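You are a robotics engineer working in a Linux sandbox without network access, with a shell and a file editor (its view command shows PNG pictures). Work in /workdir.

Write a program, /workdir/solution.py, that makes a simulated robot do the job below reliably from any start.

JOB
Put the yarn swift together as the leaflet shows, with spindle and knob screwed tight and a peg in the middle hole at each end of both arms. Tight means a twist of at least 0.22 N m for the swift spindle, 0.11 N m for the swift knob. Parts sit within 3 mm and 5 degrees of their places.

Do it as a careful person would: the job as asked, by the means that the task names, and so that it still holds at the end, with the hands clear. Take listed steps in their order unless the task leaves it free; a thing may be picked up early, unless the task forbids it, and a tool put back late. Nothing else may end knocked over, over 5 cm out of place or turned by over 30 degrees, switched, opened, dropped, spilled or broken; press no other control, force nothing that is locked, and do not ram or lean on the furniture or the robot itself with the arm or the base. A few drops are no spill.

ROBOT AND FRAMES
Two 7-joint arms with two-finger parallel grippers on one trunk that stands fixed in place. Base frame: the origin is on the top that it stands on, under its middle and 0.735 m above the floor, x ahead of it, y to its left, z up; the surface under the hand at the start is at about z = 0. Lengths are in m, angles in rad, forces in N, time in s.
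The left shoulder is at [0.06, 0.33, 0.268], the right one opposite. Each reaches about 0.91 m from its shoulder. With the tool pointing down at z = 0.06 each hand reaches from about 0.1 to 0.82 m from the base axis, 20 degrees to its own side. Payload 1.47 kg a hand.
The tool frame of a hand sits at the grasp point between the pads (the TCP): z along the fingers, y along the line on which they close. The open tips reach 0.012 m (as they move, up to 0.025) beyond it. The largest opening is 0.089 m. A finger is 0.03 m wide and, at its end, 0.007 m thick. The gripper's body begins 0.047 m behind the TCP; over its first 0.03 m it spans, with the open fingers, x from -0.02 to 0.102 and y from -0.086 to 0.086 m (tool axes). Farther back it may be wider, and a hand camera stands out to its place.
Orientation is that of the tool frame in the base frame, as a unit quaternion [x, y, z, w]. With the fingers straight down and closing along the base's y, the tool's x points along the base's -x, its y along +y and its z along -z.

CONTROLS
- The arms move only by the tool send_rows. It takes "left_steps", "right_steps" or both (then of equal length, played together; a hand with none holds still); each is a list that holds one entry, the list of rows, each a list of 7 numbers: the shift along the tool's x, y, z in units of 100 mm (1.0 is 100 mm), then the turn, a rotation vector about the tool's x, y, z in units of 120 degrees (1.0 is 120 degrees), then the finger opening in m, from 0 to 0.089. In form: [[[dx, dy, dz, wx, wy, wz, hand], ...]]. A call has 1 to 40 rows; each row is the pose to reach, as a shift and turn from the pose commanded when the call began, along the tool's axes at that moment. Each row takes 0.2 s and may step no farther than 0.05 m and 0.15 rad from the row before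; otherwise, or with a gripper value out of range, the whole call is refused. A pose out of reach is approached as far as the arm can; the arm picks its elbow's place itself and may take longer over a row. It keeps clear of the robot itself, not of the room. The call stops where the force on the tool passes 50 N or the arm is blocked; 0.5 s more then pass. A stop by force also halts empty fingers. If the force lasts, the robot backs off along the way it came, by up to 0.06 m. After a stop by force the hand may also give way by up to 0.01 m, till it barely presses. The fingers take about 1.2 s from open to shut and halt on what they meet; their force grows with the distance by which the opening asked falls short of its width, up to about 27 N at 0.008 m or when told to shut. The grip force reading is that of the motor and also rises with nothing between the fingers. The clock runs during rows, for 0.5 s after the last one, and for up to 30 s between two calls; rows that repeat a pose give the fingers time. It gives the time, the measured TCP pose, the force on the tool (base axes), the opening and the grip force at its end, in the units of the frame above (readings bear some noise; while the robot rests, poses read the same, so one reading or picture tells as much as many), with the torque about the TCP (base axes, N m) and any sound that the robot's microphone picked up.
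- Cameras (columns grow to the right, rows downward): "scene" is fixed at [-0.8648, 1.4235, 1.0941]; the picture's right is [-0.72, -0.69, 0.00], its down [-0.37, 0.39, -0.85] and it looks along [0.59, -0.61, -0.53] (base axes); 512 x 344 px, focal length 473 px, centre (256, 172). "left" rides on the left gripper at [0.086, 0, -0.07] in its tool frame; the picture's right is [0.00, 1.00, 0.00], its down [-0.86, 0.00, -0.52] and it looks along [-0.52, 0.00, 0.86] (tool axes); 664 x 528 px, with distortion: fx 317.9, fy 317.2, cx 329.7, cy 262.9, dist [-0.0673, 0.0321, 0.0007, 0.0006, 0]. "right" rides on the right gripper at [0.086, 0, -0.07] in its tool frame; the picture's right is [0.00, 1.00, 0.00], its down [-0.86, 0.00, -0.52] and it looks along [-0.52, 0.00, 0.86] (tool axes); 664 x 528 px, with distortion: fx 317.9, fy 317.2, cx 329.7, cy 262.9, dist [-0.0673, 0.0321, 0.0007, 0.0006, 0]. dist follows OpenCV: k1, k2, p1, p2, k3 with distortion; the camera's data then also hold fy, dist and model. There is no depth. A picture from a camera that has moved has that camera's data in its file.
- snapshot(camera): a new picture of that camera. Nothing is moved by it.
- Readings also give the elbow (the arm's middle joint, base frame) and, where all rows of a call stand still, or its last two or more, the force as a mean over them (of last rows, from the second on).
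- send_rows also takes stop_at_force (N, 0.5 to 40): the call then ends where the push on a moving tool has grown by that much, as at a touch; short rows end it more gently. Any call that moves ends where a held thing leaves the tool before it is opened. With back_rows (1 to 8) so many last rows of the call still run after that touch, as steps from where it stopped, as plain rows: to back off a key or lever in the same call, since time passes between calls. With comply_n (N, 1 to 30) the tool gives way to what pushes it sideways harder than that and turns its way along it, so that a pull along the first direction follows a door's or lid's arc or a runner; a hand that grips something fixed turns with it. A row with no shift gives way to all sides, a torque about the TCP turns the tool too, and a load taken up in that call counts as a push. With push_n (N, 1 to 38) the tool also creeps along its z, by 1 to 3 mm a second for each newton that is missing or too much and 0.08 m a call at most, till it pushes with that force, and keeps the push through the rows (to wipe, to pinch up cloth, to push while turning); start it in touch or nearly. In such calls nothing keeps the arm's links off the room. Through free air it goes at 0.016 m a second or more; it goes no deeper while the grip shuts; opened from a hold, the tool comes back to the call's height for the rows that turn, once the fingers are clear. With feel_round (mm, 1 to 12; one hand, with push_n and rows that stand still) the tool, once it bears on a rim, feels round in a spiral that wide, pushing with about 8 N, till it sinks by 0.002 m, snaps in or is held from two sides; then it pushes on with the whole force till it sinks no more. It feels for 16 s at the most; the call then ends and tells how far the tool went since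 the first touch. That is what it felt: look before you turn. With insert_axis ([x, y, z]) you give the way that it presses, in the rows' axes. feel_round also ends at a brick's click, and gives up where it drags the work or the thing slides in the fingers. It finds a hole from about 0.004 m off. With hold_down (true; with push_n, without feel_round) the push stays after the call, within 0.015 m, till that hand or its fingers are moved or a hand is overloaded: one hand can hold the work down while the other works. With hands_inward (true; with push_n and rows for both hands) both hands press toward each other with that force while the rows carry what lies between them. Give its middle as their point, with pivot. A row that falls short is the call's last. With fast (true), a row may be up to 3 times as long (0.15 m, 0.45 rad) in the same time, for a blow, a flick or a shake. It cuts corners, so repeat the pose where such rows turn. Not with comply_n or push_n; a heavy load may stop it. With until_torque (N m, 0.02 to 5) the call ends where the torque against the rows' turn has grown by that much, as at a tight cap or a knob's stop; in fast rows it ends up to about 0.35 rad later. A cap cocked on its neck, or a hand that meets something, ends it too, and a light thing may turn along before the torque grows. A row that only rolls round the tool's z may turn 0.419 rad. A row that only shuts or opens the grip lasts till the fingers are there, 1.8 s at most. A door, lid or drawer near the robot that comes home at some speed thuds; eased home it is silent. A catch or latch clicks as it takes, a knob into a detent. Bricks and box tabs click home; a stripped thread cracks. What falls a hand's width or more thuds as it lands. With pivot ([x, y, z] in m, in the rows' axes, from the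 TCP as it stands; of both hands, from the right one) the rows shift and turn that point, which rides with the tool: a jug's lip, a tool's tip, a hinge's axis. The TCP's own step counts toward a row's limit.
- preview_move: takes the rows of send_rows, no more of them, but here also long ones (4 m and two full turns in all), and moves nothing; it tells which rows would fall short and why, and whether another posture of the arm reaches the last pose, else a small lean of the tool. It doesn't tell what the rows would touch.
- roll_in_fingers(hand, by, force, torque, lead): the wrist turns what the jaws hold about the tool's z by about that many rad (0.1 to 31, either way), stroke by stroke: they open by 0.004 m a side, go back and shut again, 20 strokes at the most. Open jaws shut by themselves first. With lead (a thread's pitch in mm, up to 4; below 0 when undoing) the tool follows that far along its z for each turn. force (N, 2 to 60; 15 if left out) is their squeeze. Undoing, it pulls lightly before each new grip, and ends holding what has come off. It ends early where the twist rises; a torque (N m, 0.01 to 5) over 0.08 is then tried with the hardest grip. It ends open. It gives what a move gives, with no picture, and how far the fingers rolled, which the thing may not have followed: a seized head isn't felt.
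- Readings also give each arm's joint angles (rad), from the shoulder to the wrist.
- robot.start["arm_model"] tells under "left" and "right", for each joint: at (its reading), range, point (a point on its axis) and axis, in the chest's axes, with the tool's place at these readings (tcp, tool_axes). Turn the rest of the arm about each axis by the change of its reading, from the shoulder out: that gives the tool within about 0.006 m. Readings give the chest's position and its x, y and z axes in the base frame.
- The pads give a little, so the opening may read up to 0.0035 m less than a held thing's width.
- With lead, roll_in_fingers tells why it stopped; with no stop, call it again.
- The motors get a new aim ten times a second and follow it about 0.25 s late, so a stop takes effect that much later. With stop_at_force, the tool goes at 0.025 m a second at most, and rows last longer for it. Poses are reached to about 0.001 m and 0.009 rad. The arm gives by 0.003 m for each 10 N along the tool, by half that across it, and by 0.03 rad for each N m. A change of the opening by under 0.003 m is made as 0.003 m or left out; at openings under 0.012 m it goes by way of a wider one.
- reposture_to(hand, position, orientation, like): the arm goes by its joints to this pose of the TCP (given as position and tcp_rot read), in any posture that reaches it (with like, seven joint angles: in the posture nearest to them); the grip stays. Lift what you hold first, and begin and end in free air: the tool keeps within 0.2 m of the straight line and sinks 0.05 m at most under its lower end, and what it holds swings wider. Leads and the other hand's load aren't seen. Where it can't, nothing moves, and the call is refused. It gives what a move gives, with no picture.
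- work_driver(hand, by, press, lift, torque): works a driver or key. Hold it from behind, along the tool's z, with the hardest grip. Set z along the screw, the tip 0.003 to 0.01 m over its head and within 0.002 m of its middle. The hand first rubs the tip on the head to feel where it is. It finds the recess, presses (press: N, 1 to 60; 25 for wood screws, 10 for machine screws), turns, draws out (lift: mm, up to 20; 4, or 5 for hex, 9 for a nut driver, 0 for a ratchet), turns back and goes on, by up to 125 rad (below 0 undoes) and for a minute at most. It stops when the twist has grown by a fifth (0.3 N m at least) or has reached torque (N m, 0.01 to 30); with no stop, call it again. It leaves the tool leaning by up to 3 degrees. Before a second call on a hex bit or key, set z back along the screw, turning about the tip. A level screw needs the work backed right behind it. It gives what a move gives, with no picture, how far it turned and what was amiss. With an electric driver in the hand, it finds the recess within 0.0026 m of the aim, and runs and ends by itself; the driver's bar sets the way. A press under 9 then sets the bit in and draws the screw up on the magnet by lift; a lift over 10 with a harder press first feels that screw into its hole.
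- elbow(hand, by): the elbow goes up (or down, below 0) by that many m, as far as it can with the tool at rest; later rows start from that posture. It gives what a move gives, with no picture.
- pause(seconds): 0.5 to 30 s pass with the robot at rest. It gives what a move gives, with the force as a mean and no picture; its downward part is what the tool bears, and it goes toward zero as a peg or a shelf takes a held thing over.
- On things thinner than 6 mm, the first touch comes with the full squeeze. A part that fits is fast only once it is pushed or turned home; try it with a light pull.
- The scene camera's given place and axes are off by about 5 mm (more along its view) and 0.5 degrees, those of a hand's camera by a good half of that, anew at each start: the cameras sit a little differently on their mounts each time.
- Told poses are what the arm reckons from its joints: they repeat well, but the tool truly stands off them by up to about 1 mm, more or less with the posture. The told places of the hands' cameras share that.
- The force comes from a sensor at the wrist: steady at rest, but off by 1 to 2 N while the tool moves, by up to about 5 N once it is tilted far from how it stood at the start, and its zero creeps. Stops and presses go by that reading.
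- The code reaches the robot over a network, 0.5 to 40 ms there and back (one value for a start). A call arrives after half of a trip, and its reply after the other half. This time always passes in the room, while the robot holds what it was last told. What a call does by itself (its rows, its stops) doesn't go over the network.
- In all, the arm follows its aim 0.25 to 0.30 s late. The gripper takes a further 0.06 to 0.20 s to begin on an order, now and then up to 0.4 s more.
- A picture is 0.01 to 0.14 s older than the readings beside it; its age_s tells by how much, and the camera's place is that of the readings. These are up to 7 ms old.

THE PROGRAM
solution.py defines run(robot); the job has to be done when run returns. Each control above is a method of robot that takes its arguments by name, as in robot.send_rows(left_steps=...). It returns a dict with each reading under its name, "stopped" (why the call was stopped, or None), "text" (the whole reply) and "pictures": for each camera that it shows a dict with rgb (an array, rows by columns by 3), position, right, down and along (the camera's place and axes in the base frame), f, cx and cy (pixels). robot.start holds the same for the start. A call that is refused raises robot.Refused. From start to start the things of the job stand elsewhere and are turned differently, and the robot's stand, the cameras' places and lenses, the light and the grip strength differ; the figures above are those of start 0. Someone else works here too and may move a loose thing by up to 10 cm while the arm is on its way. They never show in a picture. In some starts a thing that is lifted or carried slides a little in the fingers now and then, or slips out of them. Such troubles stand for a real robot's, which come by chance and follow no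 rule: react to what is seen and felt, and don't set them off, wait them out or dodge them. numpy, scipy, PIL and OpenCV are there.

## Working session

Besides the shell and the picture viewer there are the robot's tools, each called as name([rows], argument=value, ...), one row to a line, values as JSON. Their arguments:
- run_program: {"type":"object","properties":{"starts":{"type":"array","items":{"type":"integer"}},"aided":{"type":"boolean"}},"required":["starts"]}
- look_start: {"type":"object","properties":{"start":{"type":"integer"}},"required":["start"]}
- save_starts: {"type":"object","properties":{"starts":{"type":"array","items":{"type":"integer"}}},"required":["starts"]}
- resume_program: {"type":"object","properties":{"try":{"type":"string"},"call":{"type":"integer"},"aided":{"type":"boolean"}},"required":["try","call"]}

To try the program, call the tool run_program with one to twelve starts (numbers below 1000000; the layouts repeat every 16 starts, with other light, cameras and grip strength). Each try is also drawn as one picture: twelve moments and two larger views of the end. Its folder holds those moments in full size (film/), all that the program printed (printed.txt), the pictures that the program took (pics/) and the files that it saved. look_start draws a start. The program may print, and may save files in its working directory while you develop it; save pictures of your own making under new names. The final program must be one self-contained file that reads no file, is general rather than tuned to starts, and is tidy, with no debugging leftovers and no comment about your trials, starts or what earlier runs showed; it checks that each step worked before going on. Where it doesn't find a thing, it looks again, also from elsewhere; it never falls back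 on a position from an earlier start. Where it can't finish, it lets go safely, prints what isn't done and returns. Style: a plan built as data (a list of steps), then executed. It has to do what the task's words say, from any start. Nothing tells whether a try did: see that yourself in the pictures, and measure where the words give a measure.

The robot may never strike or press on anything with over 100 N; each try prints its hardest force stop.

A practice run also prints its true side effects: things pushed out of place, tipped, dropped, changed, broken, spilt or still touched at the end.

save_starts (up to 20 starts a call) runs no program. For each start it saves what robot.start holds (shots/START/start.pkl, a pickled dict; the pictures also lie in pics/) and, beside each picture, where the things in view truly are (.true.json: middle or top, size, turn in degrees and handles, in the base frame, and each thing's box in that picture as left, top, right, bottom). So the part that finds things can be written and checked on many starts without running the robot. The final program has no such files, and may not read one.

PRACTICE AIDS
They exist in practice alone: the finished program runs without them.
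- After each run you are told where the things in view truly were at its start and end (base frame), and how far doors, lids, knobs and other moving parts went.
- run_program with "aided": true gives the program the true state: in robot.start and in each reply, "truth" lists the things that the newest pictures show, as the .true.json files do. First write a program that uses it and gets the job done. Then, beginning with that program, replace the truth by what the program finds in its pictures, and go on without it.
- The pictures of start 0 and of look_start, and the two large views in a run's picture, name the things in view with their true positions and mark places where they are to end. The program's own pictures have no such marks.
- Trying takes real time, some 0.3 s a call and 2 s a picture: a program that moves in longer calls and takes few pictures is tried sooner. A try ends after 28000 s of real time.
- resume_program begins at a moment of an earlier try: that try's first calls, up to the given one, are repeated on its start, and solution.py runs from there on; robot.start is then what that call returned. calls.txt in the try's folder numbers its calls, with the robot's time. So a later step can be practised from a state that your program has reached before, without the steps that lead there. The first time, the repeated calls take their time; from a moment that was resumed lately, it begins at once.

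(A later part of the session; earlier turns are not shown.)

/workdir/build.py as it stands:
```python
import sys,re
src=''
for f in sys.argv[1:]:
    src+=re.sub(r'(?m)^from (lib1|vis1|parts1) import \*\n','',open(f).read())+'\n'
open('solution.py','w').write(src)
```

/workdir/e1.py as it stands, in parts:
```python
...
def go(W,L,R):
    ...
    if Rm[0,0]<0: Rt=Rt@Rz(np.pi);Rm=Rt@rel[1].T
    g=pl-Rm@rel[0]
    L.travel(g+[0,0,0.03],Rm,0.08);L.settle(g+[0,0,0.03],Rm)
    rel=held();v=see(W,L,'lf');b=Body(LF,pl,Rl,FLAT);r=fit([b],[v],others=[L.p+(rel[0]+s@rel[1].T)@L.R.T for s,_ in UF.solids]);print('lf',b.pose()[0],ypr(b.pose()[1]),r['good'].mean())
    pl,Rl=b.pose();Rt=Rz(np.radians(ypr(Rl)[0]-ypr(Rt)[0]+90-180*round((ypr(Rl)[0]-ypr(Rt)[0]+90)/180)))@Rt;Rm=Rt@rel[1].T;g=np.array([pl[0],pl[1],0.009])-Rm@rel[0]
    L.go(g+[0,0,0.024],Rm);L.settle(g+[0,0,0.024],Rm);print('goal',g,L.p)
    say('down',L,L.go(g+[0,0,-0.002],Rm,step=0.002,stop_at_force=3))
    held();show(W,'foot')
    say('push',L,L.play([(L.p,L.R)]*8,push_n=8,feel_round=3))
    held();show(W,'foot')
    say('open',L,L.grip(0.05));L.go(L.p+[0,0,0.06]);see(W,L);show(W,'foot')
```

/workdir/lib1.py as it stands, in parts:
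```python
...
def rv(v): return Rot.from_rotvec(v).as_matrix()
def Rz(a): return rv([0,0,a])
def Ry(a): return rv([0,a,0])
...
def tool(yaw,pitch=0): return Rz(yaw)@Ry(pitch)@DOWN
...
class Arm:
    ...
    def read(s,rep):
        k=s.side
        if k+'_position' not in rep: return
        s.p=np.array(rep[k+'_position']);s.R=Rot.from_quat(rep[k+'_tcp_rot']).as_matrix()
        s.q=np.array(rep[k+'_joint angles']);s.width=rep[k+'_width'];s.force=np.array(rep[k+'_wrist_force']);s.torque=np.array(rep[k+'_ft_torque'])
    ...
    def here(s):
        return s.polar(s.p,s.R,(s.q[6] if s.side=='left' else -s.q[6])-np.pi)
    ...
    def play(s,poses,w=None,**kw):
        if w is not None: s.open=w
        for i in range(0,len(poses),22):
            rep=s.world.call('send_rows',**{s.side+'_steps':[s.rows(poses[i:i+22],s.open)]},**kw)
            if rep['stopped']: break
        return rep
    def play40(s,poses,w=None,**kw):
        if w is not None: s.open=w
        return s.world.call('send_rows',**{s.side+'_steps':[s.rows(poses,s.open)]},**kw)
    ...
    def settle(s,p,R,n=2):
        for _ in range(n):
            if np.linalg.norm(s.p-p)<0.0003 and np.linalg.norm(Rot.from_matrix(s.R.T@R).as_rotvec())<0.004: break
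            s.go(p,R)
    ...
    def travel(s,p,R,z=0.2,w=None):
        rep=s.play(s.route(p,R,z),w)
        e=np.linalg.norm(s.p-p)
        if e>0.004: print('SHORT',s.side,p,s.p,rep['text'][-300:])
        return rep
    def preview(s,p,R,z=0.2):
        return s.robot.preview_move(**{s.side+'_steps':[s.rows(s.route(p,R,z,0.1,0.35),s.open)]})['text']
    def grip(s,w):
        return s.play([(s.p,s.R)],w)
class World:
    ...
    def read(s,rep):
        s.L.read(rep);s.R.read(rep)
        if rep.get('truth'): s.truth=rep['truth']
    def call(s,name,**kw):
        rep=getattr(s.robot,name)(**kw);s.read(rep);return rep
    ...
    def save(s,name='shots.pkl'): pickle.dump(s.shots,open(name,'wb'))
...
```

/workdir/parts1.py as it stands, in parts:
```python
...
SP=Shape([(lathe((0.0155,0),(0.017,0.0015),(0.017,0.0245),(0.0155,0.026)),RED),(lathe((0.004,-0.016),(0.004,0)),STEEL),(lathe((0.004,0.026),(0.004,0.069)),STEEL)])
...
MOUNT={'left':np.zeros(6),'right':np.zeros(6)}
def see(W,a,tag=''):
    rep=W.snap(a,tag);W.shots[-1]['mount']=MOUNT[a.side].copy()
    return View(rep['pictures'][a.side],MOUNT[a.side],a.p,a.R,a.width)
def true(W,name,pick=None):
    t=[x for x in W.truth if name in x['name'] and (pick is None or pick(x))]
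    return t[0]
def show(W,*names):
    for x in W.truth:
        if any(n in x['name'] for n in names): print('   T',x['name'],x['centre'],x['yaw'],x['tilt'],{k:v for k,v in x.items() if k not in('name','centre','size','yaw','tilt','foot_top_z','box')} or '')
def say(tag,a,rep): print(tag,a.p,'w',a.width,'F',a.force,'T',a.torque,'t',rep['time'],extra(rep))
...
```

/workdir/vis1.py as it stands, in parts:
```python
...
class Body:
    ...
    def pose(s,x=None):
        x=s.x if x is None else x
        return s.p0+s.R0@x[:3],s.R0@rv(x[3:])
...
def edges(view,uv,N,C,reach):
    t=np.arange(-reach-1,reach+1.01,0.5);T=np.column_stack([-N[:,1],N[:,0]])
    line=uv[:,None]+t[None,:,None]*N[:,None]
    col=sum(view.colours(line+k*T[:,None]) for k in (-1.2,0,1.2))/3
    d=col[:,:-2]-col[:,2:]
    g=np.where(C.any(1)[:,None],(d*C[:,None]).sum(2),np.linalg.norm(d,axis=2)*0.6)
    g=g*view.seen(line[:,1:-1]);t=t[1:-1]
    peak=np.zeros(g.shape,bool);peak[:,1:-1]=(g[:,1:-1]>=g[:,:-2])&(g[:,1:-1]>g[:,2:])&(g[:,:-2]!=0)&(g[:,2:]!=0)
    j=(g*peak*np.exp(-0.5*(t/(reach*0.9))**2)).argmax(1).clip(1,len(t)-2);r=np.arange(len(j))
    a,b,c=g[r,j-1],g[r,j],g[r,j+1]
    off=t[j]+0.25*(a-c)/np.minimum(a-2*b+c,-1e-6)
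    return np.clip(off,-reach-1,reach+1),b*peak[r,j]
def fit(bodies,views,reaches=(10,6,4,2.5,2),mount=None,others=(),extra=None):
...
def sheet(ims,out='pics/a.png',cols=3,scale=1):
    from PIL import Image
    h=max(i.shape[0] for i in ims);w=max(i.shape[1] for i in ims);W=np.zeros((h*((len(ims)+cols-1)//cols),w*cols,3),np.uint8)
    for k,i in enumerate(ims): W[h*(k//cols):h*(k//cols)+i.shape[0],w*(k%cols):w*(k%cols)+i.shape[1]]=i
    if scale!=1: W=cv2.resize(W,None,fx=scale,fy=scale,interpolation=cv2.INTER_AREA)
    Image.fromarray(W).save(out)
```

View /workdir/pics/a.png

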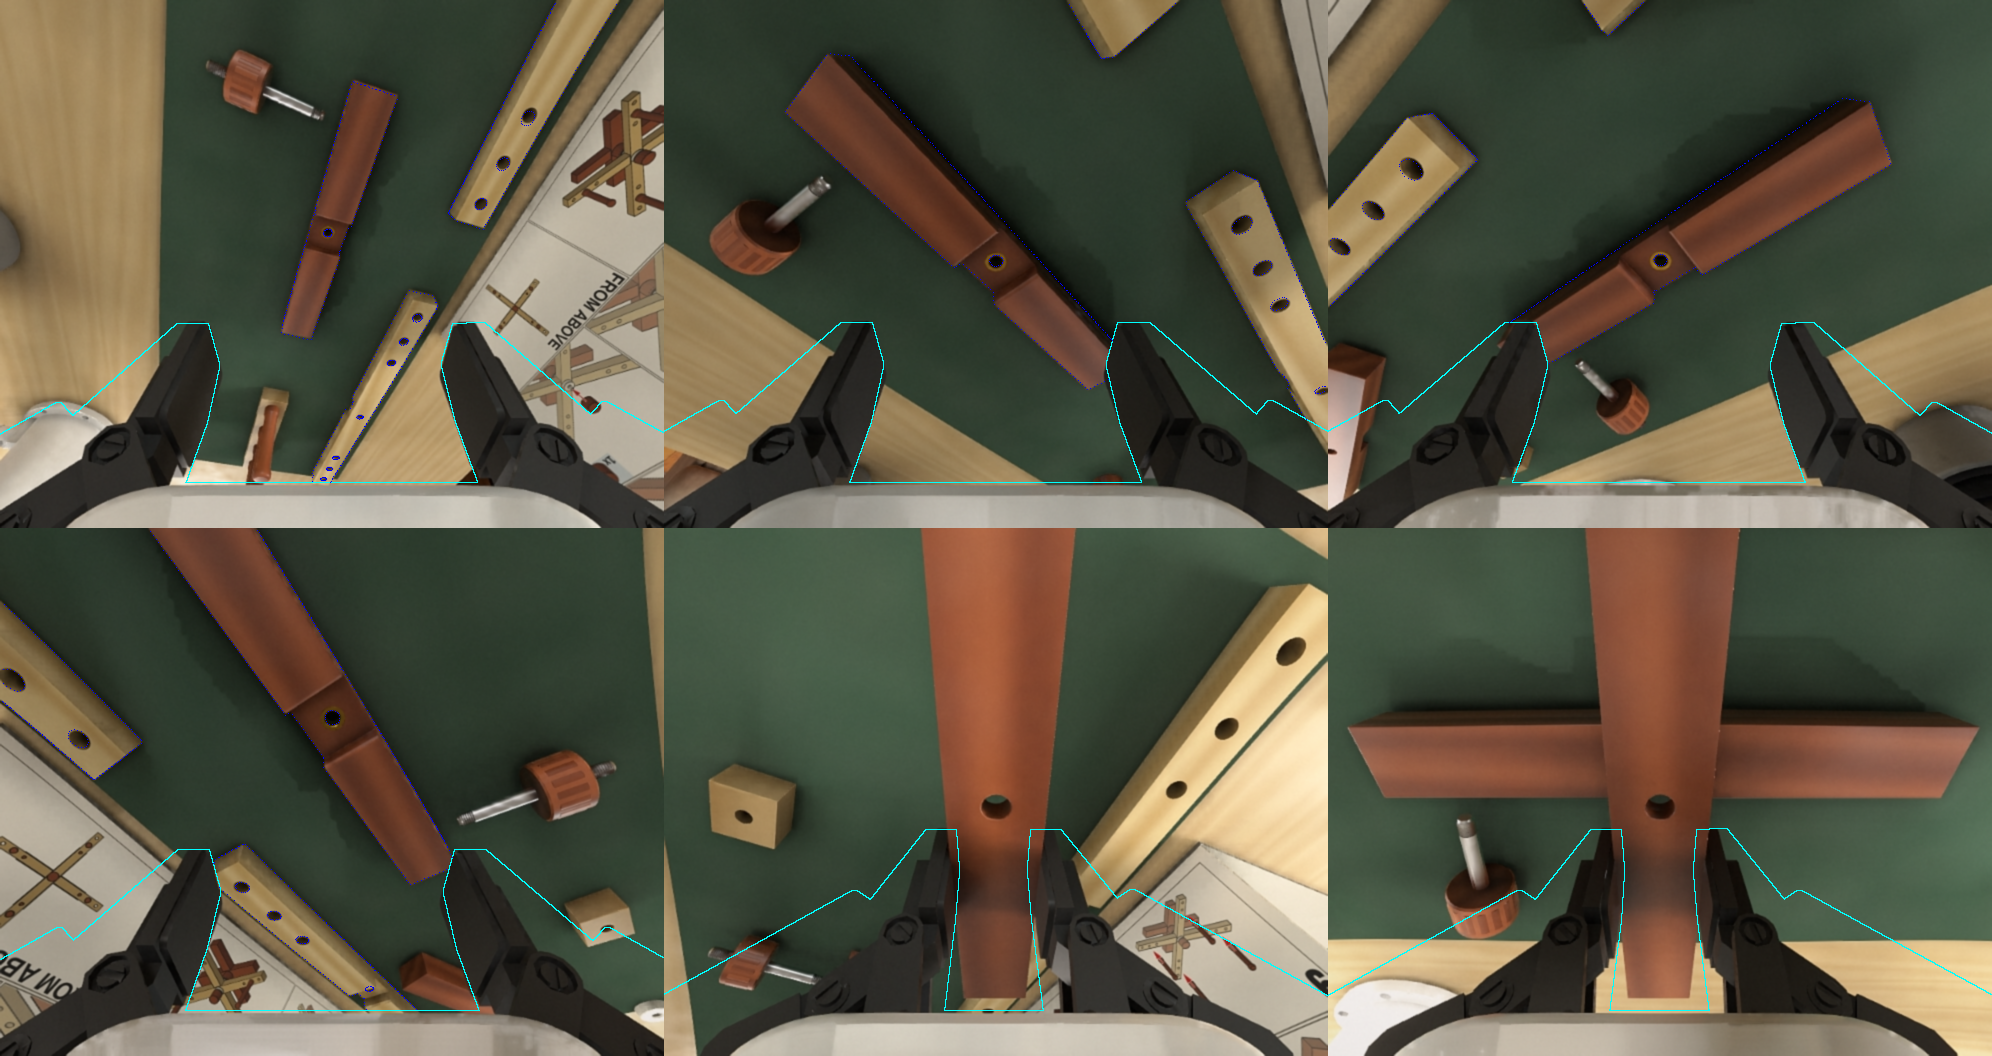

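```bash
cd /workdir; python3 - <<'E'
import json
for s in range(16):
    print(s,[ (json.load(open(f'shots/{s}/pics/000_{c}.json'))['f'],json.load(open(f'shots/{s}/pics/000_{c}.json'))['cx']) for c in ('left','right')],end=';')
import re
t=open('vis1.py').read()
t=t.replace("""    j=(g*peak*np.exp(-0.5*(t/(reach*0.9))**2)).argmax(1).clip(1,len(t)-2);r=np.arange(len(j))""",
"""    k=np.arange(len(t))+1;ci,co=col[:,np.maximum(k-3,0)]+4,col[:,np.minimum(k+3,len(t)+1)]+4
    si,so=ci.sum(2,keepdims=True),co.sum(2,keepdims=True)
    step=np.linalg.norm(ci/si-co/so,axis=2)+0.08*np.abs(np.log(si/so))[...,0]
    score=np.where((C[:,0]<0)[:,None],g,step*np.sqrt(np.clip(g/12,0,1)))
    j=(score*peak*np.exp(-0.5*(t/(reach*0.9))**2)).argmax(1).clip(1,len(t)-2);r=np.arange(len(j))""")
t=t.replace("t=np.arange(-reach-1,reach+1.01,0.5)","t=np.arange(-reach-2,reach+2.01,0.5)")
open('vis1.py','w').write(t)
t=open('e1.py').read()
t=t.replace("""    say('push',L,L.play([(L.p,L.R)]*8,push_n=8,feel_round=3))
    held();show(W,'foot')
""","")
t+='''    c=np.array([pl[0],pl[1],0.031])
    # spindle
    s=true(W,'spindle')['centre']
    Rm=tool(np.pi);L.travel(np.array([s[0],s[1],0.11]),Rm,0.12,w=0.06);L.go(L.p);v=see(W,L,'sp')
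    best=None
    for a in np.radians([-30,-15,0,15]):
        Rs=Rz(a)@Ry(np.pi/2);b=Body(SP,np.array(s)-Rs[:,2]*0.026,Rs,[0.001,0.01,0.01,0.2,0.01,0.01]);r=fit([b],[v])
        if best is None or r['good'].mean()>best[0]: best=(r['good'].mean(),b)
    p,Rs=best[1].pose();print('sp',best[0],p,Rs[:,2])
    yaw=math.atan2(Rs[1,2],Rs[0,2])+np.pi;Rm=tool(yaw,-0.26);hub=p+Rs[:,2]*0.013;g=hub-Rm[:,2]*0.014
    L.go(g-Rm[:,2]*0.04,Rm);L.go(g,Rm);L.settle(g,Rm);say('grip',L,L.grip(0.0))
    rel=(L.R.T@(p-L.p),L.R.T@Rs);print(rel[0],rel[1][:,2])
    L.go(L.p+[0,0,0.1])
    def held(shape,slack):
        b=Body(shape,L.p+L.R@rel[0],L.R@rel[1],slack);r=fit([b],[see(W,L,'held')]);p,Rp=b.pose()
        o=(L.R.T@(p-L.p),L.R.T@Rp);print('held',o[0],o[1][:,2],r['good'].mean());return o
    rel=held(SP,[0.003,0.001,0.003,0.01,0.1,0.01])
    for yaw in np.radians(np.arange(0,360,20)):
        Rm=tool(yaw,1.31);print(round(np.degrees(yaw)),L.preview(c+[0,0,0.04],Rm,0.16)[:150])
    Rm=tool(np.radians(100),1.31)
    u=Rm@rel[1][:,2];Rm=rv(np.cross(u,UP))@Rm
    g=c+[0,0,0.016]-Rm@rel[0]
    L.travel(g+[0,0,0.02],Rm,0.16);print(L.q);L.go(L.p)
    rel=held(SP,[0.003,0.001,0.003,0.01,0.1,0.01]);g=c+[0,0,0.016]-Rm@rel[0]
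    L.go(g+[0,0,0.004],Rm);L.settle(g+[0,0,0.004],Rm);print('goal',g);see(W,L);show(W,'spindle','foot')
    say('down',L,L.go(g+[0,0,-0.016],Rm,step=0.002,stop_at_force=3));see(W,L);show(W,'spindle','foot')
    say('open',L,L.grip(0.05));see(W,L);show(W,'spindle','foot')
    L.go(L.p-Rm[:,2]*0.05+[0,0,0.03]);L.go(L.p+[0,0,0.08])
    Rm=tool(np.pi);L.travel(c+[0,0,0.1],Rm,0.16);L.go(L.p);see(W,L,'standing');show(W,'spindle','foot');print(L.q)
'''
open('e2.py','w').write(t)
E
python3 build.py lib1.py vis1.py parts1.py e2.py
```

```text
0 [(317.9, 329.7), (317.9, 329.7)];1 [(317.9, 329.7), (317.9, 329.7)];2 [(317.9, 329.7), (317.9, 329.7)];3 [(317.9, 329.7), (317.9, 329.7)];4 [(317.9, 329.7), (317.9, 329.7)];5 [(317.9, 329.7), (317.9, 329.7)];6 [(317.9, 329.7), (317.9, 329.7)];7 [(317.9, 329.7), (317.9, 329.7)];8 [(317.9, 329.7), (317.9, 329.7)];9 [(317.9, 329.7), (317.9, 329.7)];10 [(317.9, 329.7), (317.9, 329.7)];11 [(317.9, 329.7), (317.9, 329.7)];12 [(317.9, 329.7), (317.9, 329.7)];13 [(317.9, 329.7), (317.9, 329.7)];14 [(317.9, 329.7), (317.9, 329.7)];15 [(317.9, 329.7), (317.9, 329.7)];
```

run_program(starts=[8], aided=true)

```text
start 8: the program ran to its end; ended at 81 s after 84 calls; force stops 0; side effects: none; picture: runs/006_start8/film.png
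truly, at the start (base frame, m): upper swift foot middle [0.358, 0.443, 0.02], turned 113.0 degrees; bearing ring middle [0.111, 0.545, 0.004], turned -33.0 degrees; bearing ring middle [0.226, 0.554, 0.013], turned -36.0 degrees; swift arm middle [0.455, 0.345, 0.018], turned -90.0 degrees; swift arm middle [0.455, -0.145, 0.018], turned -90.0 degrees; swift peg middle [0.34, -0.16, 0.062], turned -90.0 degrees; swift peg middle [0.34, -0.208, 0.062], turned -90.0 degrees; swift peg middle [0.34, -0.256, 0.062], turned -90.0 degrees; swift peg middle [0.34, -0.304, 0.062], turned -90.0 degrees; swift spindle middle [0.268, 0.196, 0.026], turned -7.0 degrees; swift knob middle [0.245, -0.2, 0.021], turned -90.0 degrees; yarn swift leaflet middle [0.609, 0.208, 0.133], turned -91.0 degrees; lower swift foot middle [0.34, 0.1, 0.02], turned -90.0 degrees; green work board middle [0.34, 0.1, 0.014], turned -90.0 degrees
truly, at the end (base frame, m): upper swift foot middle [0.34, 0.099, 0.02], turned 0.0 degrees; bearing ring middle [0.111, 0.545, 0.004], turned -33.0 degrees; bearing ring middle [0.226, 0.554, 0.013], turned -36.0 degrees; swift arm middle [0.455, 0.345, 0.018], turned -90.0 degrees; swift arm middle [0.455, -0.145, 0.018], turned -90.0 degrees; swift peg middle [0.34, -0.16, 0.062], turned -90.0 degrees; swift peg middle [0.34, -0.208, 0.062], turned -90.0 degrees; swift peg middle [0.34, -0.256, 0.062], turned -90.0 degrees; swift peg middle [0.34, -0.304, 0.062], turned -90.0 degrees; swift spindle middle [0.34, 0.125, 0.061], turned 114.0 degrees; swift knob middle [0.245, -0.2, 0.021], turned -90.0 degrees; lower swift foot middle [0.34, 0.1, 0.02], turned -90.0 degrees; green work board middle [0.34, 0.1, 0.014], turned -90.0 degrees; yarn swift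 leaflet middle [0.609, 0.208, 0.133], turned -91.0 degrees
eft hand): the force on the tool changed by as much as was asked; the commanded pose now lies on the row's line, as far along as the tool got
held [0.0372 0.0005 0.0284] [179.8877   0.0471   0.2163] 0.9185022026431718
   T upper swift foot [0.34, 0.1, 0.021] 0.0 0 
   T lower swift foot [0.34, 0.1, 0.02] -90.0 0 
open [0.303  0.0992 0.039 ] w 0.0499 F [-0.1 -0.6  0.1] T [ 0.09 -0.01  0.  ] t 51.0 
   T upper swift foot [0.34, 0.1, 0.02] 0.0 0 
   T lower swift foot [0.34, 0.1, 0.02] -90.0 0 
sp 0.7101449275362319 [0.2416 0.1966 0.0261] [ 0.9893 -0.146   0.0003]
grip [0.258  0.1949 0.0394] w 0.0332 F [-0.1 -0.1  1.1] T [ 0.06 -0.02  0.  ] t 59.3 
[-0.0124  0.0007  0.0172] [ 0.9655  0.0014 -0.2605]
held [-0.0129  0.0003  0.017 ] [ 0.9676  0.0041 -0.2523] 0.44642857142857145
0 every row is in reach
20 every row is in reach
40 every row is in reach
60 every row is in reach
80 every row is in reach
100 every row is in reach
120 every row is in reach
140 left hand would fall short: row 8, 9 (row 8: joint 5 at its end (1 is at the shoulder); short by 0.005 m and 0.07 rad; no clear posture reaches the la
160 every row is in reach
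180 every row is in reach
200 every row is in reach
220 every row is in reach
240 every row is in reach
260 every row is in reach
280 every row is in reach
300 every row is in reach
320 every row is in reach
340 every row is in reach
[ 0.531  0.213 -0.504  2.82   1.752  1.395 -2.988]
held [-0.0135  0.0002  0.0166] [ 0.968   0.0061 -0.2508] 0.5892857142857143
goal [0.3379 0.1116 0.0642]
   T upper swift foot [0.34, 0.1, 0.02] 0.0 0 
   T swift spindle [0.341, 0.098, 0.079] 110.0 0 
   T lower swift foot [0.34, 0.1, 0.02] -90.0 0 
down [0.3384 0.1115 0.0634] w 0.0332 F [-0.2 -1.1  0.8] T [ 0.06 -0.03  0.04] t 71.5 stopped in row 5 (left hand): the force on the tool changed by as much as was asked; the commanded pose now lies on the row's line, as far along as the tool got
   T upper swift foot [0.34, 0.1, 0.02] 0.0 0 
   T swift spindle [0.341, 0.099, 0.074] 110.0 0 
   T lower swift foot [0.34, 0.1, 0.02] -90.0 0 
open [0.3383 0.1118 0.0634] w 0.0499 F [-0.4 -0.3  0.9] T [ 0.08 -0.03  0.06] t 72.7 
   T upper swift foot [0.34, 0.099, 0.02] 0.0 0 
   T swift spindle [0.34, 0.124, 0.062] 115.0 40 
   T lower swift foot [0.34, 0.1, 0.02] -90.0 0 
   T upper swift foot [0.34, 0.099, 0.02] 0.0 0 
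   T swift spindle [0.34, 0.125, 0.061] 114.0 41 
   T lower swift foot [0.34, 0.1, 0.02] -90.0 0 
[-0.052 -0.281  0.744  2.56   0.264  0.81   0.483]
```

```bash
cd /workdir; cut -c1-200 runs/006*/printed.txt | head -42
```

```text
cal [ 0.0002 -0.0016 -0.01    0.0029 -0.0001 -0.0034] 0.6634980988593155 0.4763804064322432 [0.3392 0.0997 0.0085] [-90.2046   0.0722   0.0278]
uf [0.3581 0.4435 0.01  ] [112.6325  -0.1026   0.0009] 0.9946524064171123
grip [0.3731 0.4086 0.0382] w 0.0319 F [-0.2 -0.9  0.5] T [0.23 0.1  0.09] t 37.7 
lift [0.3725 0.4085 0.088 ] w 0.0319 F [ 0.2 -0.4 -1. ] T [0.04 0.01 0.  ] t 38.6 
rel [ 0.0379 -0.0003  0.0283]
held [0.0366 0.0009 0.0286] [179.8289   0.0384   0.1406] 0.9712389380530974
held [0.0366 0.0002 0.0287] [179.8599   0.0068   0.1515] 0.8370044052863436
lf [0.3399 0.099  0.0094] [-90.1667   0.0354   0.0132] 0.46706586826347307
goal [0.3033 0.0993 0.0377] [0.3034 0.0989 0.0618]
down [0.3029 0.0993 0.0389] w 0.0319 F [-0.3 -0.7 -0.8] T [ 0.1  -0.02  0.  ] t 49.8 stopped in row 14 (left hand): the force on the tool changed by as much as was asked; the commanded pose now lies o
held [0.0372 0.0005 0.0284] [179.8877   0.0471   0.2163] 0.9185022026431718
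   T upper swift foot [0.34, 0.1, 0.021] 0.0 0 
   T lower swift foot [0.34, 0.1, 0.02] -90.0 0 
open [0.303  0.0992 0.039 ] w 0.0499 F [-0.1 -0.6  0.1] T [ 0.09 -0.01  0.  ] t 51.0 
   T upper swift foot [0.34, 0.1, 0.02] 0.0 0 
   T lower swift foot [0.34, 0.1, 0.02] -90.0 0 
sp 0.7101449275362319 [0.2416 0.1966 0.0261] [ 0.9893 -0.146   0.0003]
grip [0.258  0.1949 0.0394] w 0.0332 F [-0.1 -0.1  1.1] T [ 0.06 -0.02  0.  ] t 59.3 
[-0.0124  0.0007  0.0172] [ 0.9655  0.0014 -0.2605]
held [-0.0129  0.0003  0.017 ] [ 0.9676  0.0041 -0.2523] 0.44642857142857145
0 every row is in reach
20 every row is in reach
40 every row is in reach
60 every row is in reach
80 every row is in reach
100 every row is in reach
120 every row is in reach
140 left hand would fall short: row 8, 9 (row 8: joint 5 at its end (1 is at the shoulder); short by 0.005 m and 0.07 rad; no clear posture reaches the la
160 every row is in reach
180 every row is in reach
200 every row is in reach
220 every row is in reach
240 every row is in reach
260 every row is in reach
280 every row is in reach
300 every row is in reach
320 every row is in reach
340 every row is in reach
[ 0.531  0.213 -0.504  2.82   1.752  1.395 -2.988]
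held [-0.0135  0.0002  0.0166] [ 0.968   0.0061 -0.2508] 0.5892857142857143
goal [0.3379 0.1116 0.0642]
   T upper swift foot [0.34, 0.1, 0.02] 0.0 0 
```

```bash
cd /workdir; cat > t4.py <<'E'
from parts1 import *
import sys
S=pickle.load(open(sys.argv[1]+'/shots.pkl','rb'))
print([(i,s['tag']) for i,s in enumerate(S)])
sheet([S[int(i)]['pic']['rgb'] for i in sys.argv[2:]],scale=0.75)
E
python3 t4.py runs/006_start8 10 11 12 14 15 16
```

```text
[(0, 'cal'), (1, 'cal'), (2, 'cal'), (3, 'cal'), (4, 'uf'), (5, 'held'), (6, 'held'), (7, 'lf'), (8, 'held'), (9, ''), (10, 'sp'), (11, 'held'), (12, 'held'), (13, ''), (14, ''), (15, ''), (16, 'standing')]
```

View /workdir/pics/a.png

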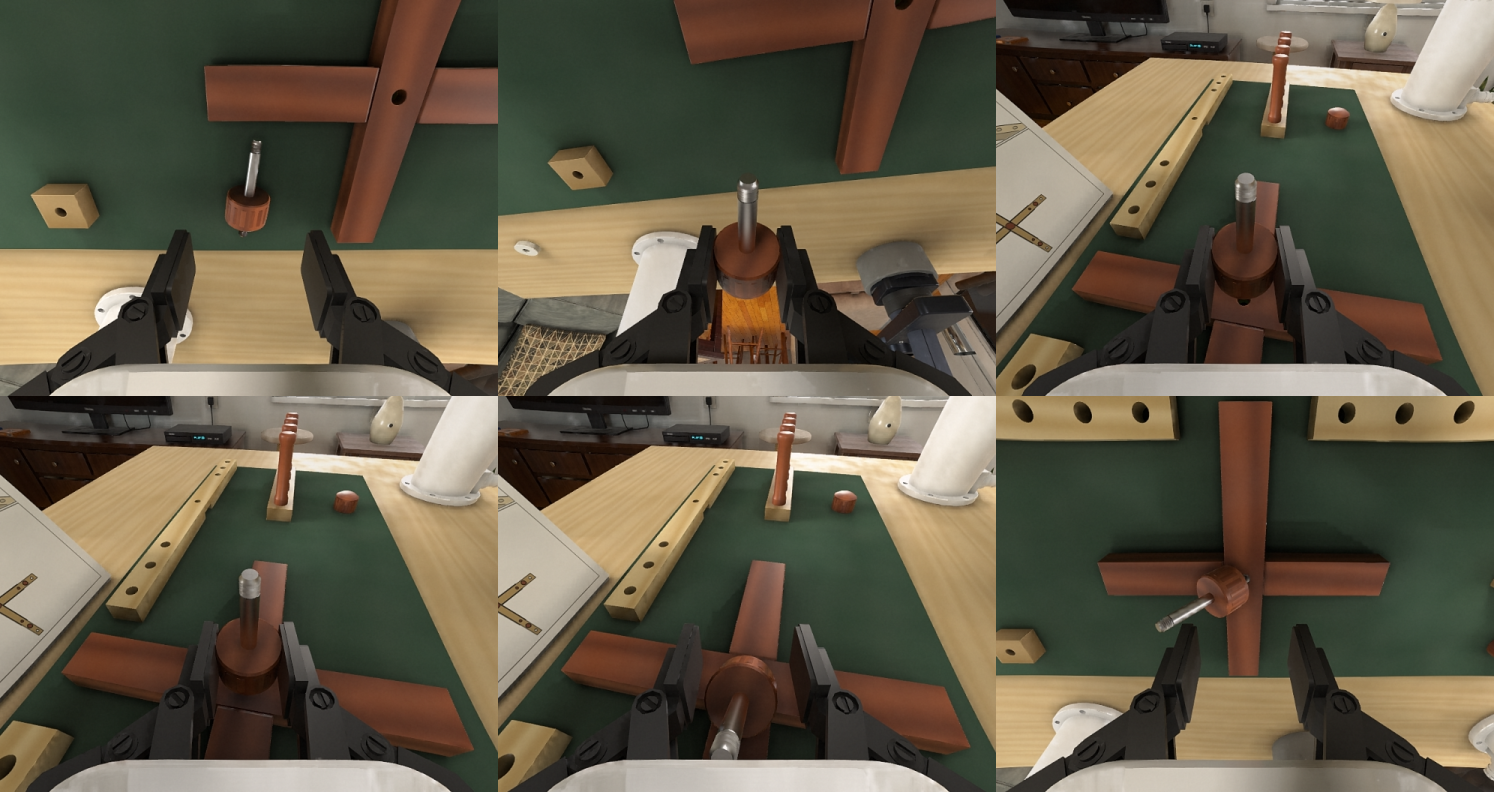

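```bash
cd /workdir; tail -14 runs/006_start8/calls.txt; cat > e3.py <<'E'
def run(robot):
    W=World(robot);L=W.L;R=W.R
    try: go(W,L,R)
    finally: W.save()
def go(W,L,R):
    MOUNT['left'][:]=[ 0.0002,-0.0016,-0.01,0.0029,-0.0001,-0.0034]
    L.open=0;Rm=L.R.copy();c=np.array([0.34,0.1,0.031])
    say('feel',L,L.play([(L.p,L.R)]*3,push_n=4,feel_round=3,insert_axis=[float(x) for x in L.R.T@-UP]));see(W,L);show(W,'spindle','foot')
    say('pause',L,W.call('pause',seconds=0.5))
    say('open',L,L.grip(0.05));see(W,L);show(W,'spindle','foot')
    L.go(L.p-Rm[:,2]*0.05+[0,0,0.03]);L.go(L.p+[0,0,0.08])
    Rm=tool(np.pi);L.travel(c+[0,0,0.1],Rm,0.16);L.go(L.p);see(W,L,'standing');show(W,'spindle','foot');print(L.q)
    g=c+[0,0,0.005+0.006+0.0245]
    L.go(g,Rm);L.settle(g,Rm);see(W,L);show(W,'spindle','foot');say('grip',L,L.grip(0));see(W,L);show(W,'spindle','foot')
    say('push',L,L.go(L.p-[0,0,0.004],step=0.002,stop_at_force=3));see(W,L);show(W,'spindle','foot')
    for k in range(3):
        rep=W.call('roll_in_fingers',hand='left',by=12,force=15,torque=0.3,lead=1.25);say('roll',L,rep);see(W,L);show(W,'spindle','foot')
E
python3 build.py lib1.py vis1.py parts1.py e3.py
```

```text
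71 68.4 s send_rows
72 69.2 s send_rows
73 69.9 s send_rows
74 69.9 s snapshot
75 71.5 s send_rows
76 71.5 s snapshot
77 72.7 s send_rows
78 72.7 s snapshot
79 73.6 s send_rows
80 74.6 s send_rows
81 79.5 s send_rows
82 80.5 s send_rows
83 81.3 s send_rows
84 81.3 s snapshot
```

resume_program(try="006_start8", call=76, aided=true)

```text
start 8: the program ran to its end; ended at 264 s after 24 calls; force stops 0; side effects: none; picture: runs/007_start8/film.png
truly, at the start (base frame, m): upper swift foot middle [0.358, 0.443, 0.02], turned 113.0 degrees; bearing ring middle [0.111, 0.545, 0.004], turned -33.0 degrees; bearing ring middle [0.226, 0.554, 0.013], turned -36.0 degrees; swift arm middle [0.455, 0.345, 0.018], turned -90.0 degrees; swift arm middle [0.455, -0.145, 0.018], turned -90.0 degrees; swift peg middle [0.34, -0.16, 0.062], turned -90.0 degrees; swift peg middle [0.34, -0.208, 0.062], turned -90.0 degrees; swift peg middle [0.34, -0.256, 0.062], turned -90.0 degrees; swift peg middle [0.34, -0.304, 0.062], turned -90.0 degrees; swift spindle middle [0.268, 0.196, 0.026], turned -7.0 degrees; swift knob middle [0.245, -0.2, 0.021], turned -90.0 degrees; yarn swift leaflet middle [0.609, 0.208, 0.133], turned -91.0 degrees; lower swift foot middle [0.34, 0.1, 0.02], turned -90.0 degrees; green work board middle [0.34, 0.1, 0.014], turned -90.0 degrees
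truly, at the end (base frame, m): upper swift foot middle [0.339, 0.105, 0.02], turned 137.0 degrees; bearing ring middle [0.111, 0.545, 0.004], turned -33.0 degrees; bearing ring middle [0.226, 0.554, 0.013], turned -36.0 degrees; swift arm middle [0.46, 0.345, 0.018], turned -88.0 degrees; swift peg middle [0.34, -0.16, 0.062], turned -90.0 degrees; swift peg middle [0.34, -0.208, 0.062], turned -90.0 degrees; swift peg middle [0.34, -0.256, 0.062], turned -90.0 degrees; swift peg middle [0.34, -0.304, 0.062], turned -90.0 degrees; swift spindle middle [0.339, 0.105, 0.057], turned -161.0 degrees; lower swift foot middle [0.339, 0.105, 0.02], turned 45.0 degrees; green work board middle [0.34, 0.1, 0.014], turned -90.0 degrees; yarn swift leaflet middle [0.609, 0.208, 0.133], turned -91.0 degrees
feel [0.3377 0.109  0.0608] w 0.0332 F [ 0.4 -1.4 -1.8] T [-0.03 -0.03  0.  ] t 88.7 the left tool went since the first touch: [-0.0007, -0.0024, -0.0023]
   T upper swift foot [0.342, 0.097, 0.02] 0.0 0 
   T swift spindle [0.342, 0.096, 0.072] 114.0 1 
   T lower swift foot [0.342, 0.098, 0.02] -90.0 0 
pause [0.3378 0.1091 0.0609] w 0.0332 F [ 0.2 -0.8 -1.3] T [-0.02 -0.02 -0.02] t 89.7 
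open [0.3383 0.109  0.0613] w 0.0499 F [-0.3 -0.7 -0.2] T [ 0.   -0.04  0.05] t 91.4 
   T upper swift foot [0.342, 0.098, 0.02] 0.0 0 
   T swift spindle [0.342, 0.098, 0.063] 115.0 0 
   T lower swift foot [0.342, 0.098, 0.02] -90.0 0 
   T upper swift foot [0.342, 0.098, 0.02] 0.0 0 
   T swift spindle [0.342, 0.098, 0.063] 115.0 0 
   T lower swift foot [0.342, 0.098, 0.02] -90.0 0 
[-0.096 -0.3    0.78   2.566  0.298  0.81   0.45 ]
   T upper swift foot [0.342, 0.098, 0.02] 0.0 0 
   T swift spindle [0.342, 0.098, 0.063] 115.0 0 
   T lower swift foot [0.342, 0.098, 0.02] -90.0 0 
grip [0.3404 0.099  0.0675] w 0.0341 F [-0.6 -2.8  1.6] T [ 0.04  0.03 -0.02] t 103.1 
   T upper swift foot [0.342, 0.1, 0.02] 1.0 0 
   T swift spindle [0.342, 0.1, 0.063] 116.0 0 
   T lower swift foot [0.342, 0.1, 0.02] -90.0 0 
push [0.3404 0.0991 0.0674] w 0.0341 F [ 0.  -0.8  0.8] T [ 0.04  0.   -0.02] t 104.2 stopped in row 3 (left hand): the force on the tool changed by as much as was asked; the commanded pose now lies on the row's line, as far along as the tool got
   T upper swift foot [0.342, 0.1, 0.02] 1.0 0 
   T swift spindle [0.342, 0.1, 0.063] 116.0 0 
   T lower swift foot [0.342, 0.1, 0.02] -90.0 0 
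roll [0.3384 0.1008 0.0644] w 0.0504 F [ 0.  -0.9  0. ] T [ 0.14  0.   -0.01] t 146.3 fingers rolled: 12.008 | strokes: 5
   T upper swift foot [0.34, 0.102, 0.02] -16.0 0 
   T swift spindle [0.34, 0.102, 0.061] 148.0 0 
   T lower swift foot [0.34, 0.102, 0.02] -107.0 0 
roll [0.3385 0.1014 0.063 ] w 0.0504 F [ 0.2 -0.6  0. ] T [ 0.1   0.03 -0.01] t 198.8 fingers rolled: 12.008 | strokes: 5
   T upper swift foot [0.339, 0.103, 0.02] -16.0 0 
   T swift spindle [0.339, 0.103, 0.058] -179.0 0 
   T lower swift foot [0.339, 0.103, 0.02] -107.0 0 
roll [0.339  0.1036 0.0621] w 0.0504 F [ 0.6 -0.8 -0.4] T [0.13 0.08 0.  ] t 263.6 fingers rolled: 11.676 | strokes: 6
   T upper swift foot [0.339, 0.105, 0.02] 137.0 0 
   T swift spindle [0.339, 0.105, 0.057] -161.0 0 
   T lower swift foot [0.339, 0.105, 0.02] 45.0 0
```

```bash
cd /workdir; grep -n "" runs/007_start8/calls.txt | sed -n 76,100p | tr '\n' ';'; cat > e4.py <<'E'
def run(robot):
    W=World(robot);L=W.L;R=W.R
    try: go(W,L,R)
    finally: W.save()
def roll(L,by,step=0.4,hold=0,**kw):
    n=math.ceil(abs(by)/step);P=[(L.p,L.R@Rz(by*k/n)) for k in range(1,n+1)];P+=[P[-1]]*hold
    return L.play40(P,**kw)
def go(W,L,R):
    L.open=0.05
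    c=np.array([0.3415,0.0975,0.031]);az=math.atan2(c[1]-0.33,c[0]-0.06)
    g=c+[0,0,0.005+0.005+0.0245]
    for k in range(8):
        Rm=tool(az-0.7);L.travel(g,Rm,0.0,w=0.046);L.settle(g,Rm)
        say('grip',L,L.grip(0))
        L.go(L.p-[0,0,0.003],step=0.001,stop_at_force=3)
        z0=L.p[2];c0=L.here()[3]
        rep=roll(L,4.8,push_n=8,until_torque=0.12);say('roll',L,rep);print(L.here()[3]-c0,L.p[2]-z0,L.q)
        see(W,L);show(W,'spindle','lower')
        if rep['stopped']: break
        L.grip(0.046);g[2]-=0.00095
    for k in range(12):
        c0=L.here()[3]
        rep=roll(L,0.05,hold=4,push_n=12);say('inch',L,rep);print(L.here()[3]-c0)
        if abs(L.torque[2])>0.45: break
    see(W,L);show(W,'spindle','lower')
    say('open',L,L.grip(0.05));see(W,L);show(W,'spindle','lower')
E
python3 build.py lib1.py vis1.py parts1.py e4.py
```

```text
76:76 71.5 s snapshot;77:77 88.7 s send_rows;78:78 88.7 s snapshot;79:79 89.7 s pause;80:80 91.4 s send_rows;81:81 91.5 s snapshot;82:82 92.4 s send_rows;83:83 93.4 s send_rows;84:84 98.3 s send_rows;85:85 99.1 s send_rows;86:86 99.1 s snapshot;87:87 100.2 s send_rows;88:88 100.9 s send_rows;89:89 101.7 s send_rows;90:90 101.7 s snapshot;91:91 103.1 s send_rows;92:92 103.1 s snapshot;93:93 104.2 s send_rows;94:94 104.2 s snapshot;95:95 146.3 s roll_in_fingers;96:96 146.3 s snapshot;97:97 198.8 s roll_in_fingers;98:98 198.9 s snapshot;99:99 263.6 s roll_in_fingers;100:100 263.6 s snapshot;
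```

resume_program(try="007_start8", call=86, aided=true)

```text
start 8: the program ran to its end; ended at 236 s after 74 calls; force stops 0; side effects: none; picture: runs/008_start8/film.png
truly, at the start (base frame, m): upper swift foot middle [0.358, 0.443, 0.02], turned 113.0 degrees; bearing ring middle [0.111, 0.545, 0.004], turned -33.0 degrees; bearing ring middle [0.226, 0.554, 0.013], turned -36.0 degrees; swift arm middle [0.455, 0.345, 0.018], turned -90.0 degrees; swift arm middle [0.455, -0.145, 0.018], turned -90.0 degrees; swift peg middle [0.34, -0.16, 0.062], turned -90.0 degrees; swift peg middle [0.34, -0.208, 0.062], turned -90.0 degrees; swift peg middle [0.34, -0.256, 0.062], turned -90.0 degrees; swift peg middle [0.34, -0.304, 0.062], turned -90.0 degrees; swift spindle middle [0.268, 0.196, 0.026], turned -7.0 degrees; swift knob middle [0.245, -0.2, 0.021], turned -90.0 degrees; yarn swift leaflet middle [0.609, 0.208, 0.133], turned -91.0 degrees; lower swift foot middle [0.34, 0.1, 0.02], turned -90.0 degrees; green work board middle [0.34, 0.1, 0.014], turned -90.0 degrees
truly, at the end (base frame, m): upper swift foot middle [0.344, 0.098, 0.02], turned 14.0 degrees; bearing ring middle [0.111, 0.545, 0.004], turned -33.0 degrees; bearing ring middle [0.226, 0.554, 0.013], turned -36.0 degrees; swift arm middle [0.455, 0.345, 0.018], turned -90.0 degrees; swift arm middle [0.455, -0.145, 0.018], turned -90.0 degrees; swift peg middle [0.34, -0.16, 0.062], turned -90.0 degrees; swift peg middle [0.34, -0.208, 0.062], turned -90.0 degrees; swift peg middle [0.34, -0.256, 0.062], turned -90.0 degrees; swift peg middle [0.34, -0.304, 0.062], turned -90.0 degrees; swift spindle middle [0.345, 0.097, 0.057], turned 70.0 degrees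; lower swift foot middle [0.345, 0.097, 0.02], turned -77.0 degrees; green work board middle [0.34, 0.1, 0.014], turned -90.0 degrees; yarn swift leaflet middle [0.609, 0.208, 0.133], turned -91.0 degrees
38 -2.367]
   T swift spindle [0.343, 0.097, 0.058] 179.0 0 
   T lower swift foot [0.343, 0.097, 0.02] -90.0 0 
grip [0.3417 0.0974 0.061 ] w 0.0332 F [ 0.2 -0.1 -0.2] T [0.03 0.03 0.01] t 193.6 
roll [0.3415 0.0966 0.0599] w 0.0332 F [-4.6  0.6  8. ] T [0.12 0.14 0.02] t 199.0 
-4.792477100710851 -0.0010999999999999968 [ 0.241 -0.016  0.452  2.62   0.019  0.538 -2.374]
   T swift spindle [0.343, 0.097, 0.057] -96.0 0 
   T lower swift foot [0.343, 0.097, 0.02] -90.0 0 
grip [0.3417 0.0973 0.06  ] w 0.0337 F [ 1.7 -0.3  0.8] T [0.14 0.02 0.  ] t 211.8 
roll [0.3416 0.0963 0.0585] w 0.0332 F [-0.4 -0.7 -0.4] T [ 0.1  -0.08 -0.01] t 215.7 stopped in row 10 (left hand): the torque grew by the amount asked; the commanded pose is now the measured one
-3.404101136483104 -0.0014999999999999944 [ 0.255 -0.009  0.44   2.618  0.005  0.536 -0.965]
   T swift spindle [0.342, 0.098, 0.057] 74.0 0 
   T lower swift foot [0.342, 0.098, 0.02] -76.0 0 
inch [0.3421 0.0954 0.0582] w 0.0337 F [-4.1  2.5 11.1] T [0.17 0.17 0.18] t 217.3 
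-0.03585602509997177
inch [0.3421 0.0952 0.058 ] w 0.0337 F [-5.8  0.2 12.9] T [0.16 0.31 0.3 ] t 218.9 
-0.044934366722464425
inch [0.3421 0.0951 0.0577] w 0.0341 F [-4.7 -0.5 10.2] T [0.1  0.22 0.25] t 220.4 
-0.05384066041633595
inch [0.3424 0.0951 0.0571] w 0.0341 F [-5.3 -0.2 11.7] T [0.12 0.21 0.24] t 222.0 
-0.04895008418849667
inch [0.3423 0.0949 0.0567] w 0.0341 F [-5.8  0.  12.2] T [0.16 0.1  0.25] t 223.5 
-0.05499469440494309
inch [0.3425 0.0947 0.0565] w 0.0341 F [-5.3 -0.1 11.6] T [0.13 0.17 0.18] t 225.1 
-0.04761018624140867
inch [0.3426 0.0947 0.056 ] w 0.0337 F [-5.7  0.5 12.7] T [0.12 0.13 0.12] t 226.6 
-0.05619872626967304
inch [0.3426 0.0946 0.0555] w 0.0337 F [-5.8  0.1 12.5] T [0.12 0.13 0.2 ] t 228.2 
-0.049176620239794744
inch [0.3426 0.0945 0.0551] w 0.0332 F [-4.1  0.1 10.6] T [0.23 0.22 0.25] t 229.7 
-0.039231559226449164
inch [0.3428 0.0947 0.0552] w 0.0337 F [-4.1  0.9 12.5] T [0.17 0.16 0.43] t 231.3 
-0.04913099863603598
inch [0.3429 0.0947 0.0552] w 0.0337 F [-3.9  0.8 12.5] T [0.16 0.18 0.41] t 232.8 
-0.05027369011598104
inch [0.3429 0.0947 0.0552] w 0.0341 F [-4.3  0.8 12.2] T [0.16 0.12 0.45] t 234.4 
-0.04917050060148931
   T swift spindle [0.345, 0.097, 0.057] 70.0 0 
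   T lower swift foot [0.345, 0.097, 0.02] -77.0 0 
open [0.3428 0.0947 0.0551] w 0.0495 F [ 0.3 -0.5 -0.5] T [0.08 0.04 0.  ] t 236.0 
   T swift spindle [0.345, 0.097, 0.057] 70.0 0 
   T lower swift foot [0.345, 0.097, 0.02] -77.0 0
```

```bash
cd /workdir; cut -c1-220 runs/008*/printed.txt | head -30
```

```text
grip [0.3418 0.0971 0.0658] w 0.0341 F [-0.7 -0.3  0.5] T [ 0.04  0.06 -0.02] t 105.3 
roll [0.3414 0.0963 0.0638] w 0.0337 F [-3.9  0.8  7.1] T [0.06 0.18 0.03] t 110.4 
-4.796300051032919 -0.0020000000000000018 [-0.141 -0.037  0.841  2.616  0.052  0.553 -2.4  ]
   T swift spindle [0.344, 0.098, 0.062] -161.0 1 
   T lower swift foot [0.343, 0.098, 0.02] -90.0 1 
grip [0.3417 0.096  0.0653] w 0.0337 F [ 0.2 -0.4  0. ] T [0.05 0.05 0.01] t 123.2 
roll [0.3423 0.0964 0.064 ] w 0.0337 F [-2.6  0.5  7.9] T [0.06 0.03 0.03] t 128.4 
-4.80439084507934 -0.0012999999999999956 [-0.063 -0.031  0.759  2.613  0.044  0.557 -2.398]
   T swift spindle [0.343, 0.097, 0.061] -76.0 0 
   T lower swift foot [0.343, 0.097, 0.02] -90.0 0 
grip [0.3417 0.0984 0.0636] w 0.0341 F [-0.3 -0.1  2.3] T [0.08 0.02 0.  ] t 141.2 
roll [0.3404 0.0965 0.0622] w 0.0341 F [-5.6 -1.  10.4] T [0.01 0.24 0.02] t 146.6 
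-4.793860981275768 -0.0014000000000000054 [ 0.073 -0.03   0.627  2.621  0.031  0.543 -2.379]
   T swift spindle [0.343, 0.098, 0.06] 9.0 0 
   T lower swift foot [0.343, 0.098, 0.02] -90.0 0 
grip [0.3419 0.0977 0.0628] w 0.0341 F [ 1.4 -0.7  0.2] T [0.14 0.03 0.02] t 157.8 
roll [0.3418 0.0965 0.0618] w 0.0341 F [-3.1  0.2  8.1] T [0.   0.04 0.01] t 162.8 
-4.798803347414436 -0.000999999999999994 [ 0.152 -0.021  0.543  2.618  0.024  0.545 -2.375]
   T swift spindle [0.344, 0.098, 0.059] 94.0 0 
   T lower swift foot [0.343, 0.098, 0.02] -90.0 0 
grip [0.3417 0.0967 0.0619] w 0.0341 F [1.2 0.9 2. ] T [ 0.08  0.01 -0.01] t 175.8 
roll [0.342  0.0965 0.0603] w 0.0337 F [-0.3  2.2  9.4] T [0.13 0.14 0.04] t 180.8 
-4.794080891578282 -0.0015999999999999973 [ 0.204 -0.017  0.489  2.62   0.017  0.538 -2.367]
   T swift spindle [0.343, 0.097, 0.058] 179.0 0 
   T lower swift foot [0.343, 0.097, 0.02] -90.0 0 
grip [0.3417 0.0974 0.061 ] w 0.0332 F [ 0.2 -0.1 -0.2] T [0.03 0.03 0.01] t 193.6 
roll [0.3415 0.0966 0.0599] w 0.0332 F [-4.6  0.6  8. ] T [0.12 0.14 0.02] t 199.0 
-4.792477100710851 -0.0010999999999999968 [ 0.241 -0.016  0.452  2.62   0.019  0.538 -2.374]
   T swift spindle [0.343, 0.097, 0.057] -96.0 0 
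   T lower swift foot [0.343, 0.097, 0.02] -90.0 0 
```

```bash
cd /workdir; cat > e5.py <<'E'
def run(robot):
    W=World(robot);L=W.L;R=W.R
    try: go(W,L,R)
    finally: W.save()
def polar(a,r,az,z,phi,pitch=0):
    s=1 if a.side=='left' else -1
    return a.base+[r*np.cos(az*s),r*np.sin(az*s),z],tool(az*s+phi,pitch)
def park(a): a.travel(*polar(a,0.42,1.4,0.33,-np.pi),0.33)
def go(W,L,R):
    T={}
    def note():
        for x in W.truth: T[x['name'],round(x['centre'][0],2),round(x['centre'][1],2)]=x
    note();park(R)
    c=np.array(true(W,'lower swift')['centre'])
    for a in (L,R):
        for az in (1.15,0.4,-0.35,-1.1):
            a.travel(*polar(a,0.37,az,0.33,-np.pi,0.1),0.33);a.go(a.p);see(W,a,'survey');note()
        az=math.atan2(c[1]-a.base[1],c[0]-a.base[0])
        for phi,z in ((-3.1,0.2),(-5.2,0.2),(-5.4,0.09),(-3.8,0.09),(-2.2,0.09),(-0.7,0.09),(-1.0,0.2)):
            a.travel(np.array([c[0],c[1],z]),tool(az+phi),0.09);a.go(a.p);see(W,a,'cal')
        for x in list(T.values()):
            n=x['name']
            if 'leaflet' in n or 'board' in n or 'lower' in n: continue
            p=np.array(x['centre']);d=p-a.base;az=math.atan2(d[1],d[0]);r=np.hypot(d[0],d[1])
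            if (p[1]>c[1]-0.02)!=(a is L): continue
            if 'peg' in n and round((c[1]-p[1]-0.26)/0.048) in (1,2): continue
            z=0.17 if a is R else 0.11
            phi=-np.pi if p[0]<0.4 else -1.57
            Rm=tool(az+phi,-0.25 if r<0.2 else 0);g=np.array([p[0],p[1],z])-Rm[:,0]*0.04*(r>0.25)
            if r<0.2: g=a.base+[0.16*np.cos(az),0.16*np.sin(az),0.12]
            t=a.preview(g,Rm,0.17)
            if t.startswith('every'): a.travel(g,Rm,0.17);a.go(a.p);see(W,a,n);note()
            else: print(n,p,t)
        park(a)
    pickle.dump(list(T.values()),open('things.pkl','wb'))
    if abs(c[1]-0.2)<0.01 and c[0]<0.3:
        L.travel(np.array([0.3,0.3,0.25]),tool(-np.pi/2,-1.0),0.3)
        for yaw,w in ((0,0.089),(0,0.02),(np.pi/2+0.3,0.089),(np.pi/2+0.3,0.03)):
            R.travel(np.array([0.3,-0.02,0.2]),tool(yaw),0.2,w=w);R.go(R.p,hold=5);see(W,L,'gripper');W.shots[-1]['other']=(R.p,R.R,R.width)
        R.travel(np.array([0.3,0.1,0.1]),tool(-1.0),0.2)
        for ax in ([0.0003,0,0],[0,0.0003,0],[0,0,0.0003],[0,0,0],[0,0,-0.002]):
            p0=R.p.copy();o=[]
            for k in range(7):
                W.call('send_rows',right_steps=[[[*map(float,R.R.T@np.array(ax)/0.1),0,0,0,0.03]]]);o.append(np.round((R.p-p0-np.array(ax)*(k+1))*1e4).astype(int).tolist())
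            print(ax,o)
E
python3 build.py lib1.py vis1.py parts1.py e5.py
```

```text
(no output)
```

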